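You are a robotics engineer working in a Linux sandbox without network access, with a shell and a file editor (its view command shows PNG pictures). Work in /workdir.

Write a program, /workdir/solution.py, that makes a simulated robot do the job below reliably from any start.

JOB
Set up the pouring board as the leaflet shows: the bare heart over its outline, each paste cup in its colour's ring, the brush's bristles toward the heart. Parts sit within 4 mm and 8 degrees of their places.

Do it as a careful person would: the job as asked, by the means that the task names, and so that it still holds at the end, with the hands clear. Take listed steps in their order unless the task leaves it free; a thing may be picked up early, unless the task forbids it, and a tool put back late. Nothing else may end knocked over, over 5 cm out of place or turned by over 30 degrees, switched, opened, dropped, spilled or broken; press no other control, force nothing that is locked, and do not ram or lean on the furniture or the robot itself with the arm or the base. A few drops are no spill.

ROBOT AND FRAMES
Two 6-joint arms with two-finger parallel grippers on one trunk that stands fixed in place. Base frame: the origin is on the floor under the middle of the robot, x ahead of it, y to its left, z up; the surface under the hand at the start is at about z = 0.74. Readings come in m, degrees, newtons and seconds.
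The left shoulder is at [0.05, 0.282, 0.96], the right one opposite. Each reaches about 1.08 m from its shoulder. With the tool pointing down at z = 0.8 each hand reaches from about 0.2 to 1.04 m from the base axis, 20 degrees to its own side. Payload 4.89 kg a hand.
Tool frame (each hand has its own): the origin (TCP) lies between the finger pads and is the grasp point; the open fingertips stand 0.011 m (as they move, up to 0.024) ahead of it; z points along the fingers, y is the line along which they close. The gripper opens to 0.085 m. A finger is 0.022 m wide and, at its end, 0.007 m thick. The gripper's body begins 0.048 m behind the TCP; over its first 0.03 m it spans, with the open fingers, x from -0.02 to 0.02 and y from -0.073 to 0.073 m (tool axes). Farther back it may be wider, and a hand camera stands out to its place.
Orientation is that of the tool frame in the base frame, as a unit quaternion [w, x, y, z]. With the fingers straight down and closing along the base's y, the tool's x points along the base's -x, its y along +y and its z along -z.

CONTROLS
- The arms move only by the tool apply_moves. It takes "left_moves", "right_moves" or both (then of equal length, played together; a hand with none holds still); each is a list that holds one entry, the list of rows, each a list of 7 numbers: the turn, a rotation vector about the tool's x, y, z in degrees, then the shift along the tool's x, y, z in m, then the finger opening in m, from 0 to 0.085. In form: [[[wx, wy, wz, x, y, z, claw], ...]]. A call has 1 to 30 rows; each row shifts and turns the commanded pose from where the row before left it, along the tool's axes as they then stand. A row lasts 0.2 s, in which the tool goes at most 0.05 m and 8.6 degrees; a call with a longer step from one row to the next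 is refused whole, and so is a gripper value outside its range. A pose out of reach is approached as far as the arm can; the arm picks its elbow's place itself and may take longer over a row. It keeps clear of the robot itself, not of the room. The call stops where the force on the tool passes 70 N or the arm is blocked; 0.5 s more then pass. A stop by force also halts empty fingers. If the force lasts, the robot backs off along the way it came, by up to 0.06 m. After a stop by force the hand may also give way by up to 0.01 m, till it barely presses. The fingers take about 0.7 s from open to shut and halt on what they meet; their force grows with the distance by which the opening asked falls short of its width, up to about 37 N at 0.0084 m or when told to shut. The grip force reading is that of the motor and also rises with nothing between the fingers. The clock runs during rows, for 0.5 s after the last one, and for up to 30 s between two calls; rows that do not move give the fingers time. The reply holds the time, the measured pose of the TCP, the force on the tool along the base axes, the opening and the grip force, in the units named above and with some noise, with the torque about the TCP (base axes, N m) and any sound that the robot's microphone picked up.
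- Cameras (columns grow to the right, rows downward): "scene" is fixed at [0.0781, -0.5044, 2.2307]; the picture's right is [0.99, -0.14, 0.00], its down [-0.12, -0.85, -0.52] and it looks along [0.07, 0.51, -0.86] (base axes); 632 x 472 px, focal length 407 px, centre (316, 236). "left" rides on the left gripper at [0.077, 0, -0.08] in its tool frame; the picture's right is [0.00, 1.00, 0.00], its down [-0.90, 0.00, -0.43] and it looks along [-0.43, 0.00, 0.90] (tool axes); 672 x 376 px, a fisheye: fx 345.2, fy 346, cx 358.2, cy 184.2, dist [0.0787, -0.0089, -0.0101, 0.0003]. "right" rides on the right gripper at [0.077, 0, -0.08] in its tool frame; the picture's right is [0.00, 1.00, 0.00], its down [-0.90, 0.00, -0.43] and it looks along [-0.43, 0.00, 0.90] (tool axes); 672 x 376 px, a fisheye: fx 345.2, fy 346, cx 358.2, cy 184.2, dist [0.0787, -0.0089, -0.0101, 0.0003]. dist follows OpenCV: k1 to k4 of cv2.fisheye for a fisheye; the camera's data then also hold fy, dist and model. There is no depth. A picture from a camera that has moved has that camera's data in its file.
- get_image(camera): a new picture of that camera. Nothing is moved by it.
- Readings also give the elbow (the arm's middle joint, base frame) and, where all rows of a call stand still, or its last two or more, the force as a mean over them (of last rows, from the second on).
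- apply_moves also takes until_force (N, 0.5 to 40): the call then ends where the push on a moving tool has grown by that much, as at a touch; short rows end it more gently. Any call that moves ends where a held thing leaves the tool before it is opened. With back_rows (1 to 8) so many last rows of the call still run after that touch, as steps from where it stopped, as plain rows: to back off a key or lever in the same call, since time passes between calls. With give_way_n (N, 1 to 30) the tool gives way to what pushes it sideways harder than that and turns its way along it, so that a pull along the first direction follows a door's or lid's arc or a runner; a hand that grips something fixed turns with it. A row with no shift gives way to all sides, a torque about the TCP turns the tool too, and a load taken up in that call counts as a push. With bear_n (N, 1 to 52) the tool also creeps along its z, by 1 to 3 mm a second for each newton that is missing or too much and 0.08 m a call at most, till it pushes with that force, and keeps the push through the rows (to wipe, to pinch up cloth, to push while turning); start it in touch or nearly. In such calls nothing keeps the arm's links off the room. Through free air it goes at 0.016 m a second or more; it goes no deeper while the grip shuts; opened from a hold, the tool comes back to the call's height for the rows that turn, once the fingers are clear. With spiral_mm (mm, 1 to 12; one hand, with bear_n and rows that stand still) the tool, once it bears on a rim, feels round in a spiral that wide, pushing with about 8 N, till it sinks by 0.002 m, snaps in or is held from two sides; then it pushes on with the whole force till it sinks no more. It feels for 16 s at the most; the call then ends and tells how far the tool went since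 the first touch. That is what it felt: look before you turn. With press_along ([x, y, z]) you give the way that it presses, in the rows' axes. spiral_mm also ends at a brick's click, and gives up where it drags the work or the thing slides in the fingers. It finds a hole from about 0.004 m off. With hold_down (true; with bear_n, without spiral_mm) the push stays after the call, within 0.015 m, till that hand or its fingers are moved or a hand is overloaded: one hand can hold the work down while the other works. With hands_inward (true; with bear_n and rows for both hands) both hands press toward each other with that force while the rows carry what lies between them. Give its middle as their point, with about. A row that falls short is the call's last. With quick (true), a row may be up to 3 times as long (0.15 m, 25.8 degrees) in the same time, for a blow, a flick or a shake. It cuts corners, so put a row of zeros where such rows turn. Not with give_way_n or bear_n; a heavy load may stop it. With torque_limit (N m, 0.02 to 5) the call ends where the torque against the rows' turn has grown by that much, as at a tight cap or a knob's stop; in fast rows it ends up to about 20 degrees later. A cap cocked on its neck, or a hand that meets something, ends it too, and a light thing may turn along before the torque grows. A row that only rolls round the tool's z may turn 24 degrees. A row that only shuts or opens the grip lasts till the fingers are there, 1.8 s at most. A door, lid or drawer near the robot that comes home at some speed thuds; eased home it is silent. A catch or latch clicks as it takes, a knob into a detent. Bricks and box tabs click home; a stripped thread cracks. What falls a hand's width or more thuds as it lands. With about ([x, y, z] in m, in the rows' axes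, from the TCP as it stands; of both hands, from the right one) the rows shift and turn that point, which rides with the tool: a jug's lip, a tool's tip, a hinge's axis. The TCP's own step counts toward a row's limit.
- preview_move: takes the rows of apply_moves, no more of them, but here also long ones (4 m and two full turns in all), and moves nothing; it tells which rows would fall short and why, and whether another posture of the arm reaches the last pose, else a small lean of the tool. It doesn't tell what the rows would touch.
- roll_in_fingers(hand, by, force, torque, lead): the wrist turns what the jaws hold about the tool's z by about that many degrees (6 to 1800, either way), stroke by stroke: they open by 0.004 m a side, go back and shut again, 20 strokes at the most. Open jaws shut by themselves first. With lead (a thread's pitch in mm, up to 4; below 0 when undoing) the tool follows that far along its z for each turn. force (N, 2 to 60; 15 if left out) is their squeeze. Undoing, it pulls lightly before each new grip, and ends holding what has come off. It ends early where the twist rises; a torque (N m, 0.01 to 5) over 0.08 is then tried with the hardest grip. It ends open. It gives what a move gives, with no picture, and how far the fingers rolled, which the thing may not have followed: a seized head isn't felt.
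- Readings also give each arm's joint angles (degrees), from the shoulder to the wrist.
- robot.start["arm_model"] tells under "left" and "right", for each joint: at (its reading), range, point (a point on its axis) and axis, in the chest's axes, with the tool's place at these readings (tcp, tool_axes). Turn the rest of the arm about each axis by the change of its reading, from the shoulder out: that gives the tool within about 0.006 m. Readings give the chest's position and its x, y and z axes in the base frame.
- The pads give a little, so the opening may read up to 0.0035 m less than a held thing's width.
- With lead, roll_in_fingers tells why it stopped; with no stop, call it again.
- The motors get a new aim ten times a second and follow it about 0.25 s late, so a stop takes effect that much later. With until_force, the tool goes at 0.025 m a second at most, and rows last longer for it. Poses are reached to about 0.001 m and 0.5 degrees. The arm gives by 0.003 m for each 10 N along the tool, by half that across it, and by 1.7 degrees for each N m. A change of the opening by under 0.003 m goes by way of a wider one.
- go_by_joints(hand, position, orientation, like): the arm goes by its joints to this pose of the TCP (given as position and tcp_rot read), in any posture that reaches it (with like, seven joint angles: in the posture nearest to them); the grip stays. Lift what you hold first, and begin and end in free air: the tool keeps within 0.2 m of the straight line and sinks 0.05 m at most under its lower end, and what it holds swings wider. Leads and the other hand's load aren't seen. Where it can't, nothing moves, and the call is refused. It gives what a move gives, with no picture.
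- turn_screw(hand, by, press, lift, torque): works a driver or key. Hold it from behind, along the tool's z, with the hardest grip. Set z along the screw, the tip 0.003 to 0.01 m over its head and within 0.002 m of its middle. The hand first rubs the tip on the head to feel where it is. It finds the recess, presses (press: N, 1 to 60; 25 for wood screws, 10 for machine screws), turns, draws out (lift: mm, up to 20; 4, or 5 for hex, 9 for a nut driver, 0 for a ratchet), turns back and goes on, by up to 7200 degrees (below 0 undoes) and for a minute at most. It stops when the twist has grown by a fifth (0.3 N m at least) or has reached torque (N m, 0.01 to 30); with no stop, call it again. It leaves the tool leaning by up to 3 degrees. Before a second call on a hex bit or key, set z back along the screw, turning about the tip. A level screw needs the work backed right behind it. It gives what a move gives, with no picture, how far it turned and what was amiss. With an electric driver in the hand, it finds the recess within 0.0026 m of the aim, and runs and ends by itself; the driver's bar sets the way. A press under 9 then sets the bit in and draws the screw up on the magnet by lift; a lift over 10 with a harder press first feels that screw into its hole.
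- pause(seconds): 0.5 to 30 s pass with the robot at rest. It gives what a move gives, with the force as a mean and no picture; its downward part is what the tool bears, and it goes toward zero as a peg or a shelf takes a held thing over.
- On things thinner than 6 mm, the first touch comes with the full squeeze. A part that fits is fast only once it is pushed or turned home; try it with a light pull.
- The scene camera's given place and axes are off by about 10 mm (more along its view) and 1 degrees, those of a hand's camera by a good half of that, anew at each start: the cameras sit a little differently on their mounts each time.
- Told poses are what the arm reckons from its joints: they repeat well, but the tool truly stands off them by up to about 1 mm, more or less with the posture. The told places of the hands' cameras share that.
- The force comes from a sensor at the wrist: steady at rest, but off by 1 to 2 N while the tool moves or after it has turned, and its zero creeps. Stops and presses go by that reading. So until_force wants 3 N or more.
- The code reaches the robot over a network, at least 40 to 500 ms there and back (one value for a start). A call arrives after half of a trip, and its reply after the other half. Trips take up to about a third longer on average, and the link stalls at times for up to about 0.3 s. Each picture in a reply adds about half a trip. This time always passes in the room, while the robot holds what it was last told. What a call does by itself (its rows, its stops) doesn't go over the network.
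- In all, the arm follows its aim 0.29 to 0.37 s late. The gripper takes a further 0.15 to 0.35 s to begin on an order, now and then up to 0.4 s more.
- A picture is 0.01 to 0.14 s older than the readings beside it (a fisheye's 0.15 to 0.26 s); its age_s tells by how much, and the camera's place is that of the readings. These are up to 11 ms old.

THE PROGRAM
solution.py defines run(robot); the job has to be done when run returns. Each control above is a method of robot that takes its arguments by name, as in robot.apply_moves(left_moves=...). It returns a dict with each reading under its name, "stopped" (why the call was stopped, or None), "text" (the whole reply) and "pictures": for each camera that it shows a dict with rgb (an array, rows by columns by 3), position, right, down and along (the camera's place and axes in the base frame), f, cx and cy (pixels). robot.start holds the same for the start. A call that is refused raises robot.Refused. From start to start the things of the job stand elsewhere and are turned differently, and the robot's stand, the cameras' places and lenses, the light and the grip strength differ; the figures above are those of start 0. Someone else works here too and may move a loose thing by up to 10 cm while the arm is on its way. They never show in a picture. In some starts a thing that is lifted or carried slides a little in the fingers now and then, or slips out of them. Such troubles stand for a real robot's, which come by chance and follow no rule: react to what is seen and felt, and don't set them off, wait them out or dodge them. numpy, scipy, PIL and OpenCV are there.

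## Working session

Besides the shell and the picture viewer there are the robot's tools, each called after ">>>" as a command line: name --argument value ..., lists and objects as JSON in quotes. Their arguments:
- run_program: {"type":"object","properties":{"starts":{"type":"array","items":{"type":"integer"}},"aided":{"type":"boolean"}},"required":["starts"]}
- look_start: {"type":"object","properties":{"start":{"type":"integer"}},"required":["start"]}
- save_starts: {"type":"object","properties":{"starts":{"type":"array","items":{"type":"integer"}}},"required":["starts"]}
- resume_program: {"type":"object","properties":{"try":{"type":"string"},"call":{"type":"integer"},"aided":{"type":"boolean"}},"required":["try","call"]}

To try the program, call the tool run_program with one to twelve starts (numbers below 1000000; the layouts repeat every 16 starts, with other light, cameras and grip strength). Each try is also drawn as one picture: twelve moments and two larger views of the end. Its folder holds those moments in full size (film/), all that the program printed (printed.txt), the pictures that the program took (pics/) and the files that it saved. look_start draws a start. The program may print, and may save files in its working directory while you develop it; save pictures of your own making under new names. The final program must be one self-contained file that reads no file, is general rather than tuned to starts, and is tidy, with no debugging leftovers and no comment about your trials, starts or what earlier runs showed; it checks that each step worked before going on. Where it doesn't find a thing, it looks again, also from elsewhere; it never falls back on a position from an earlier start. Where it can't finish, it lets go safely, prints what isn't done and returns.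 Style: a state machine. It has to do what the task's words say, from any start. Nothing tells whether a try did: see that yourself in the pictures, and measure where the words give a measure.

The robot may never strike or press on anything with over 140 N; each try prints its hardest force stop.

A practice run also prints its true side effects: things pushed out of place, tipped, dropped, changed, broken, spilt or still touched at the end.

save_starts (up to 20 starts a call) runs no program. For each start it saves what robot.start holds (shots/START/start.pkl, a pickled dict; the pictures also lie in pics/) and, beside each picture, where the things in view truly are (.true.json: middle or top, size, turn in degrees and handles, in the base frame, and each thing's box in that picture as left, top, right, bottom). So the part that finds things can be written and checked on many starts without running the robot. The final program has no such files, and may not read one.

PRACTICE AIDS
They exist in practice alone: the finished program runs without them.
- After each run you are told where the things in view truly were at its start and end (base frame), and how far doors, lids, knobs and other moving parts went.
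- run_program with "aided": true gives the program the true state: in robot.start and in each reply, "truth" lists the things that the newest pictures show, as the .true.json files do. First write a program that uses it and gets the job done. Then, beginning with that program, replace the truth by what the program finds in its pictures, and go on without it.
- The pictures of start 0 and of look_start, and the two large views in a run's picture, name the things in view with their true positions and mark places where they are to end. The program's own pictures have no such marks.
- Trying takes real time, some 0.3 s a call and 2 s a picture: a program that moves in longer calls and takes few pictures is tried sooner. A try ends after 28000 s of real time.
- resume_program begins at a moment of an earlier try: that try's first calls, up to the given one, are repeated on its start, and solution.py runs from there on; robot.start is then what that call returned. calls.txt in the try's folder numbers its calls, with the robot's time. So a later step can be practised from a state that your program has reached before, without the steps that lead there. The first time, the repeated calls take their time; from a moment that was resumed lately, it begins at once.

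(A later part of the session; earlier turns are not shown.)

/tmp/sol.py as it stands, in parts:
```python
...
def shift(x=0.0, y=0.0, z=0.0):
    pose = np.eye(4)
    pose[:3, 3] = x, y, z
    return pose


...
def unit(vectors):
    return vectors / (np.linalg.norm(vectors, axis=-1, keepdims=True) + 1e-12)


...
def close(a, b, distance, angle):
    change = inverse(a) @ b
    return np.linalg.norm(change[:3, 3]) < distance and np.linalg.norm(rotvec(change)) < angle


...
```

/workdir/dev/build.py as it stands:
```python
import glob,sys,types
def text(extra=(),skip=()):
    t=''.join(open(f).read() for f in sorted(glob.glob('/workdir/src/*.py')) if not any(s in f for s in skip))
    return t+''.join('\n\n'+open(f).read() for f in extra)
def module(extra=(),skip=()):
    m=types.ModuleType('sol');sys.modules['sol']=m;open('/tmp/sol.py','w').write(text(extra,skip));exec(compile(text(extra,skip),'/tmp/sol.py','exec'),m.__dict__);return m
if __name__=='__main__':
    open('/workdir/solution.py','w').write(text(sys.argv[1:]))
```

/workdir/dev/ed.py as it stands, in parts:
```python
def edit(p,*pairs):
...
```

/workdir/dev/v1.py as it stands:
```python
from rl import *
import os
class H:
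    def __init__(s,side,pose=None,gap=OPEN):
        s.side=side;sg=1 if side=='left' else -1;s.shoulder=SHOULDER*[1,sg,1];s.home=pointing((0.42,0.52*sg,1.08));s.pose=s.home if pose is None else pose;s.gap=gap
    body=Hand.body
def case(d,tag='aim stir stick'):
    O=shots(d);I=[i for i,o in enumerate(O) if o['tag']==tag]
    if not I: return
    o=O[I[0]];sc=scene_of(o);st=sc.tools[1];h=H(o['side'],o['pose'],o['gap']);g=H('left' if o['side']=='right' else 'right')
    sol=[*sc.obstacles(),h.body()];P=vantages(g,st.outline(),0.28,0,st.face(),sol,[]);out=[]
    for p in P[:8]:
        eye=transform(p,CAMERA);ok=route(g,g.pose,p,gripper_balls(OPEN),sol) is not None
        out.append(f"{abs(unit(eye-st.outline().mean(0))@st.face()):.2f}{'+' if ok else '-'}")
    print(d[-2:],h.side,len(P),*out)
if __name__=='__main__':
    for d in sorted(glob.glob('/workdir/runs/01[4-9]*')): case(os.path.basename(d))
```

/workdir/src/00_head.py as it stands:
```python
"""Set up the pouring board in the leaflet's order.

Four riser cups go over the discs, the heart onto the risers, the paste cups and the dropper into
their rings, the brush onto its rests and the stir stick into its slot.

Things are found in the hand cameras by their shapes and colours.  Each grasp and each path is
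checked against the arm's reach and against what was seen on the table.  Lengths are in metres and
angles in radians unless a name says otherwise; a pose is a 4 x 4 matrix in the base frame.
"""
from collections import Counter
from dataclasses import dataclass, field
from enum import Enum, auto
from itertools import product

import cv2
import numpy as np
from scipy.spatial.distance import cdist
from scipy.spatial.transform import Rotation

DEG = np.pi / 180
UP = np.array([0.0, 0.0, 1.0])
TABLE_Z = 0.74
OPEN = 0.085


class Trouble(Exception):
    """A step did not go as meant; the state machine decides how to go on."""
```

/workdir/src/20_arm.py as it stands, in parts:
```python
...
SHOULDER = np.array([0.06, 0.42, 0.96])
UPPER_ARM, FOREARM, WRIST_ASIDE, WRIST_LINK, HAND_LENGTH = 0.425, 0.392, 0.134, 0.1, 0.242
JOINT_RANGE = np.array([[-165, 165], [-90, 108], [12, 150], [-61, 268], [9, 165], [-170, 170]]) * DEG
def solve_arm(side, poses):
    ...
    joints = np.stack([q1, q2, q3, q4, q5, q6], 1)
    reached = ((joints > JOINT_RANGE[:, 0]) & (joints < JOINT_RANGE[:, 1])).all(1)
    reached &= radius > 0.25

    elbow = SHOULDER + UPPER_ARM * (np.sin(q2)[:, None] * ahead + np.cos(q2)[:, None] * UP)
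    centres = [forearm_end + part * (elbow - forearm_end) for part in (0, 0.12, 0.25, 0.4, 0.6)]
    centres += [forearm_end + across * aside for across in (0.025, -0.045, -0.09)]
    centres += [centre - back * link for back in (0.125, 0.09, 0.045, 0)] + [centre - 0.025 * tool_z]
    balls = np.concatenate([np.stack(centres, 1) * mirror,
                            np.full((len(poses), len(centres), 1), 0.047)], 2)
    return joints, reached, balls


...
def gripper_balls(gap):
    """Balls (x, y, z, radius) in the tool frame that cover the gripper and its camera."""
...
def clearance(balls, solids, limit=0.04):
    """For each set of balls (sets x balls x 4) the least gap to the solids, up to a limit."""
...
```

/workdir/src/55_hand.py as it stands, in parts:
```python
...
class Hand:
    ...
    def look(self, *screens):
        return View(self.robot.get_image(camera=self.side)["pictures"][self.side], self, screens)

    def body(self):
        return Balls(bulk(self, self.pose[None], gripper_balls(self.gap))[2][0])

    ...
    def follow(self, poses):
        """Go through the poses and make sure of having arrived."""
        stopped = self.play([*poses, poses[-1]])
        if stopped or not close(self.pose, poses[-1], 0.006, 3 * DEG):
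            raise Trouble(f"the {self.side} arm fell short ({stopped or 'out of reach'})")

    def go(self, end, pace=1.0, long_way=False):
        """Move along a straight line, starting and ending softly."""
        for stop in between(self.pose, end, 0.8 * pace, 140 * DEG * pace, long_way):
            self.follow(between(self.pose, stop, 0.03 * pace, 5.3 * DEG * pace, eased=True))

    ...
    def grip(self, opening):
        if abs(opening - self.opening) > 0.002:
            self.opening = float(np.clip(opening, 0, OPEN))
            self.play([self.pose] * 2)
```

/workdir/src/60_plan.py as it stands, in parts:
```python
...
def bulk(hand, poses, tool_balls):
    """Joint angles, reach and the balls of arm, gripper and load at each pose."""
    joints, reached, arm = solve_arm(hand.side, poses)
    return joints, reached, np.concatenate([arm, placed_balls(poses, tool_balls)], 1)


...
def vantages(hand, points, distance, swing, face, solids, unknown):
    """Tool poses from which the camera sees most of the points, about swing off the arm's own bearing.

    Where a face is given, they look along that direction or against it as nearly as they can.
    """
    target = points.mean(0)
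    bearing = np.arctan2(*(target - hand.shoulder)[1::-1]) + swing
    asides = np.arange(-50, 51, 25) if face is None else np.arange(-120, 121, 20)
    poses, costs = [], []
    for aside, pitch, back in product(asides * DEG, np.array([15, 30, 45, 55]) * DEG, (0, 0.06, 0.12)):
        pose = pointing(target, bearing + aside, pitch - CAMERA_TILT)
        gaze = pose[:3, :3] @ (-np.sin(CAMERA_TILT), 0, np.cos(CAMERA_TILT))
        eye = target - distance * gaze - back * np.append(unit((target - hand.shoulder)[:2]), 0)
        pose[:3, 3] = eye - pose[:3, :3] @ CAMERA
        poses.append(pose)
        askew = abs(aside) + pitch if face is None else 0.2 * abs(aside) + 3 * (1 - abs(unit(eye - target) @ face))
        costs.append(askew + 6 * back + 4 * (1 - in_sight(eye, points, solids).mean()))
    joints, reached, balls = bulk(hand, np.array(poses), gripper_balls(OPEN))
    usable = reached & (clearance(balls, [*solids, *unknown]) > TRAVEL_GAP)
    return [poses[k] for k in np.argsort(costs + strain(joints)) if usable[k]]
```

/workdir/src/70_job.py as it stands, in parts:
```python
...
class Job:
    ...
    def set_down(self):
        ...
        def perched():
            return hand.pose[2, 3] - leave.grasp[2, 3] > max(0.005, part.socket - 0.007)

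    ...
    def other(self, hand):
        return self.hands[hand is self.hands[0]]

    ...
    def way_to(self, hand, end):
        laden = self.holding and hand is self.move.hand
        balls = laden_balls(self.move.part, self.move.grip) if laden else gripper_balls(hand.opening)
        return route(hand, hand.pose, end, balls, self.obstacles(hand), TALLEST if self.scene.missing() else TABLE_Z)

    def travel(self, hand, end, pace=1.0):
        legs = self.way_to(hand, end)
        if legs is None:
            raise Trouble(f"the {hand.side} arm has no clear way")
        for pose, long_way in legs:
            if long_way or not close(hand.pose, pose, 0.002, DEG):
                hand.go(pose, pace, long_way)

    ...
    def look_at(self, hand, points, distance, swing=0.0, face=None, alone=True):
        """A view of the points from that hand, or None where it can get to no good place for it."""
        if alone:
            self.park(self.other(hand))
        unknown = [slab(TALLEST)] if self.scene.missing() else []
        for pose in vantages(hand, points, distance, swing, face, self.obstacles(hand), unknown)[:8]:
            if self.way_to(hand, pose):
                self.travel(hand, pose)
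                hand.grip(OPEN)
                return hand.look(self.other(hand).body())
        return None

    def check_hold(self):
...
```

>>> resume_program --try "015_start67" --call 152

```text
start 67: the program ran to its end; ended at 335 s after 4 calls; force stops 0; side effects: ps heart is still touched; picture: runs/016_start67/film.png
truly, at the start (base frame, m): pouring board middle [0.46, 0.214, 0.761], turned 164.0 degrees; small riser cup middle [0.512, -0.172, 0.76], turned 77.0 degrees; small riser cup middle [0.5, -0.017, 0.76], turned -79.0 degrees; small riser cup middle [0.903, -0.066, 0.76], turned 113.0 degrees; small riser cup middle [0.791, -0.059, 0.76], turned -142.0 degrees; bare plywood heart middle [0.664, 0.535, 0.775], turned -87.0 degrees; red paste cup middle [0.652, -0.016, 0.768], turned -108.0 degrees; gold paste cup middle [0.599, -0.119, 0.768], turned -167.0 degrees; silver paste cup middle [0.759, -0.148, 0.768], turned -69.0 degrees; alcohol dropper middle [0.683, -0.178, 0.789], turned -167.0 degrees; dabbing brush middle [0.506, 0.509, 0.768], turned -98.0 degrees; upright stir stick middle [0.525, 0.421, 0.809], turned -98.0 degrees; purple heart paperweight middle [0.523, -0.355, 0.748], turned -80.0 degrees; pendant box middle [0.645, -0.355, 0.748], turned -97.0 degrees; pink mailer left inner wall middle [0.545, -0.449, 0.741], turned to -0.0 degrees (shut 90.0, open 0.0); pink mailer left wall top middle [0.545, -0.48, 0.741], turned to -0.0 degrees (shut 90.0, open 0.0)
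truly, at the end (base frame, m): pouring board middle [0.46, 0.214, 0.761], turned 164.0 degrees; small riser cup middle [0.48, 0.171, 0.774], turned 90.0 degrees; small riser cup middle [0.564, 0.147, 0.774], turned -65.0 degrees; small riser cup middle [0.511, 0.231, 0.774], turned 83.0 degrees; small riser cup middle [0.569, 0.215, 0.774], turned -114.0 degrees; bare plywood heart middle [0.521, 0.202, 0.851], turned 159.0 degrees; red paste cup middle [0.652, -0.016, 0.768], turned -108.0 degrees; gold paste cup middle [0.599, -0.119, 0.768], turned -167.0 degrees; silver paste cup middle [0.759, -0.148, 0.768], turned -69.0 degrees; alcohol dropper middle [0.683, -0.178, 0.789], turned -167.0 degrees; dabbing brush middle [0.506, 0.509, 0.768], turned -98.0 degrees; upright stir stick middle [0.525, 0.421, 0.809], turned -98.0 degrees; pouring leaflet middle [0.882, 0.217, 0.873], turned -93.0 degrees; brush holder middle [0.516, 0.487, 0.76], turned -98.0 degrees; board rest middle [0.669, 0.536, 0.756], turned -95.0 degrees
truly, parts that move: pink mailer left inner wall turns from 90 (shut) to 0 (open) degrees: -0 at the start, -0 to -0 on the way, -0 at the end; pink mailer left wall top turns from 90 (shut) to 0 (open) degrees: -0 at the start, -0 to -0 on the way, -0 at the end; pink mailer left front ear turns from 90 (shut) to 0 (open) degrees: -0 at the start, -0 to -0 on the way, -0 at the end; pink mailer front wall turns from 90 (shut) to 0 (open) degrees: 0 at the start, 0 to 0 on the way, 0 at the end; pink mailer left outer wall turns from 90 (shut) to 0 (open) degrees: -0 at the start, -0 to -0 on the way, -0 at the end
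left [[-0.311  0.36  -0.88   0.597]
 [ 0.95   0.113 -0.29   0.18 ]
 [-0.005 -0.926 -0.377  0.878]
 [ 0.     0.     0.     1.   ]] [  2.8  55.8  55.   44.3  70.6 -82.1] right [0.427 0.095 1.078] [ 46.9  13.2  89.2 114.3 101.8  43. ] [[ 46.886  13.265  89.149 114.262 101.822  42.991]]
time_s: 334.4
left_position: [0.5974, 0.1797, 0.8776]
left_tcp_rot: [-0.326, 0.488, 0.671, -0.453]
left_wrist_force: [3.4, -0.6, 2.2]
left_moment: [0.16, -0.45, -0.3]
left_finger_gap: 0.0066
left_finger_force: 29.0
left_joint angles: [2.8, 55.8, 0.0, 55.0, 44.3, 70.6, -82.1]
left_elbow: [0.4108, 0.396, 1.199]
right_position: [0.4268, 0.0953, 1.0781]
right_tcp_rot: [0.145, -0.023, 0.989, 0.0]
right_wrist_force: [-0.6, -0.3, -0.4]
right_moment: [0.03, -0.11, 0.0]
right_finger_gap: 0.0624
right_finger_force: 0.0
right_joint angles: [46.9, 13.2, 0.0, 89.2, 114.3, 101.8, 43.0]
right_elbow: [0.1211, -0.3442, 1.374]
right hand out of reach, approached as far as the arm can: row 19 (row 19: the arm would meet the other arm; short by 0.022 m and 1.0 degrees)
right joints allow a turn about the tool's z of: [40.0, -210.0]
chest position: [-0.0001, 0.0001, 0.96]
chest axes: [[1.0, 0.0001, 0.0], [-0
[0.217]
20 4 [0.42  0.163 1.115 0.008] [0.557 0.396 1.144 0.047]
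[0, 0, -0.05] every row is in reach
[0.05, 0, 0] every row is in reach
[-0.05, 0, 0] right hand would fall short: row 1 (row 1: the arm would meet the other arm; short by 0.045 m and 0.0 degrees; no clear posture reaches the last pose from here; it does with the tool turned by [10.0, 11.0, 3.0] degrees about the base axes)
[0, 0.05, 0] right hand would fall short: row 1 (row 1: the arm would meet the other arm; short by 0.05 m and 0.0 degrees; no clear posture reaches the last pose from here)
```

```bash
cd /workdir && python - <<'EOF'
import sys;sys.path.insert(0,'dev')
from ed import edit
edit('00_head.py',('''    """A step did not go as meant; the state machine decides how to go on."""
''','''    """A step did not go as meant; the state machine decides how to go on."""


class OutOfReach(Trouble):
    """An arm could not get to a pose, though it met nothing."""
'''))
edit('20_arm.py',
('UPPER_ARM, FOREARM, WRIST_ASIDE,','UPPER_ARM, FOREARM, UPPER_ASIDE, WRIST_ASIDE,'),
('WRIST_LINK, HAND_LENGTH = 0.425, 0.392, 0.134,','WRIST_LINK, HAND_LENGTH = 0.425, 0.392, 0.138, 0.134,'),
(('    balls = np.concatenate([np.stack(centres, 1) * mirror','    return joints, reached, balls'),'''    upper = [SHOULDER + part * (elbow - SHOULDER) - UPPER_ASIDE * aside for part in (0.5, 0.75, 1)]
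    upper += [elbow + 0.1 * (forearm_end - elbow)]
    radii = np.tile([[0.047]] * len(centres) + [[0.09]] * len(upper), (len(poses), 1, 1))
    balls = np.concatenate([np.stack(centres + upper, 1) * mirror, radii], 2)
'''))
edit('55_hand.py',(('''        if stopped or not close(self.pose''','''    def go('''),'''        if stopped:
            raise Trouble(f"the {self.side} arm {stopped}")
        if not close(self.pose, poses[-1], 0.006, 3 * DEG):
            raise OutOfReach(f"the {self.side} arm fell short")

'''))
edit('60_plan.py',('0.2 * abs(aside) + 3 * (1 - abs(unit(eye - target) @ face))','0.3 * abs(aside) + 9 * max(0, 0.75 - abs(unit(eye - target) @ face))'))
edit('70_job.py',
('max(0.005, part.socket - 0.007)','max(0.005, 0.45 * part.socket)'),
('''            if self.way_to(hand, pose):
                self.travel(hand, pose)
                hand.grip(OPEN)
                return hand.look(self.other(hand).body())
''','''            if self.way_to(hand, pose):
                with suppress(OutOfReach):
                    self.travel(hand, pose)
                    hand.grip(OPEN)
                    return hand.look(self.other(hand).body())
'''))
edit('00_head.py',('from dataclasses','from contextlib import suppress\nfrom dataclasses'))
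EOF
cd dev; python v1.py; python - <<'EOF'
from v1 import *
def P(p,q): M=shift(*p);M[:3,:3]=Rotation.from_quat([*q[1:],q[0]]).as_matrix();return M
l=H('left',P([0.5974, 0.1797, 0.8776],[-0.326, 0.488, 0.671, -0.453]),0.007);r=H('right',P([0.4268, 0.0953, 1.0781],[0.145, -0.023, 0.989, 0.0]),0.0624)
for d in ([0,0,0],[0,0,-.05],[.05,0,0],[-.01,0,0],[0,0.01,0]): print(clearance(bulk(r,(shift(*d)@r.pose)[None],gripper_balls(0.0624))[2],[l.body()],0.3))
r=H('right');print(clearance(bulk(r,r.home[None],gripper_balls(OPEN))[2],[l.body()],0.3))
EOF
```

```text
53 left 55 0.73+ 0.75+ 0.84+ 0.75+ 0.84+ 0.78+ 0.88+ 0.81+
58 left 54 0.81+ 0.71+ 0.76+ 0.77+ 0.85+ 0.87+ 0.74+ 0.81+
59 left 48 0.77+ 0.82+ 0.78+ 0.79+ 0.77+ 0.76+ 0.85+ 0.76+
62 right 49 0.76+ 0.82+ 0.79+ 0.74+ 0.83+ 0.84+ 0.74+ 0.74+
63 left 45 0.71+ 0.76+ 0.77+ 0.85+ 0.79+ 0.74+ 0.81+ 0.87+
64 left 47 0.75+ 0.82+ 0.78+ 0.81+ 0.78+ 0.73+ 0.85+ 0.77+
65 right 49 0.75+ 0.83+ 0.73+ 0.87+ 0.68+ 0.76+ 0.79+ 0.85+
66 left 49 0.81+ 0.86+ 0.73+ 0.77+ 0.83+ 0.69+ 0.65+ 0.88+
67 left 40 0.82+ 0.80+ 0.74+ 0.79+ 0.78+ 0.78+ 0.86+ 0.81+
68 left 50 0.75+ 0.80+ 0.78+ 0.87+ 0.73+ 0.86+ 0.78+ 0.84+
70 left 53 0.80+ 0.75+ 0.83+ 0.73+ 0.86+ 0.68+ 0.76+ 0.79+
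71 left 20 0.71+ 0.80+ 0.77+ 0.71+ 0.69+ 0.84+ 0.75+ 0.70+
72 left 53 0.78+ 0.80+ 0.86+ 0.73+ 0.76+ 0.82+ 0.88+ 0.81+
[0.019]
[0.042]
[0.028]
[0.02]
[0.01]
[0.3]Traceback (most recent call last):
  File "/workdir/dev/v1.py", line 17, in <module>
    for d in sorted(glob.glob('/workdir/runs/01[4-9]*')): case(os.path.basename(d))
                                                          ~~~~^^^^^^^^^^^^^^^^^^^^^
  File "/workdir/dev/v1.py", line 8, in case
    O=shots(d);I=[i for i,o in enumerate(O) if o['tag']==tag]
  File "/workdir/dev/rl.py", line 4, in shots
    def shots(s): return pickle.load(open(rundir(s)+'/shots.pkl','rb'))
                                     ~~~~^^^^^^^^^^^^^^^^^^^^^^^^^^^^^
FileNotFoundError: [Errno 2] No such file or directory: '/workdir/runs/016_start67/shots.pkl'
```

```bash
cd /workdir && sed -i 's/\[\[0.09\]\] \* len(upper)/[[0.1]] * len(upper)/' src/20_arm.py && python dev/build.py dev/spy.py
```

```text
(no output)
```

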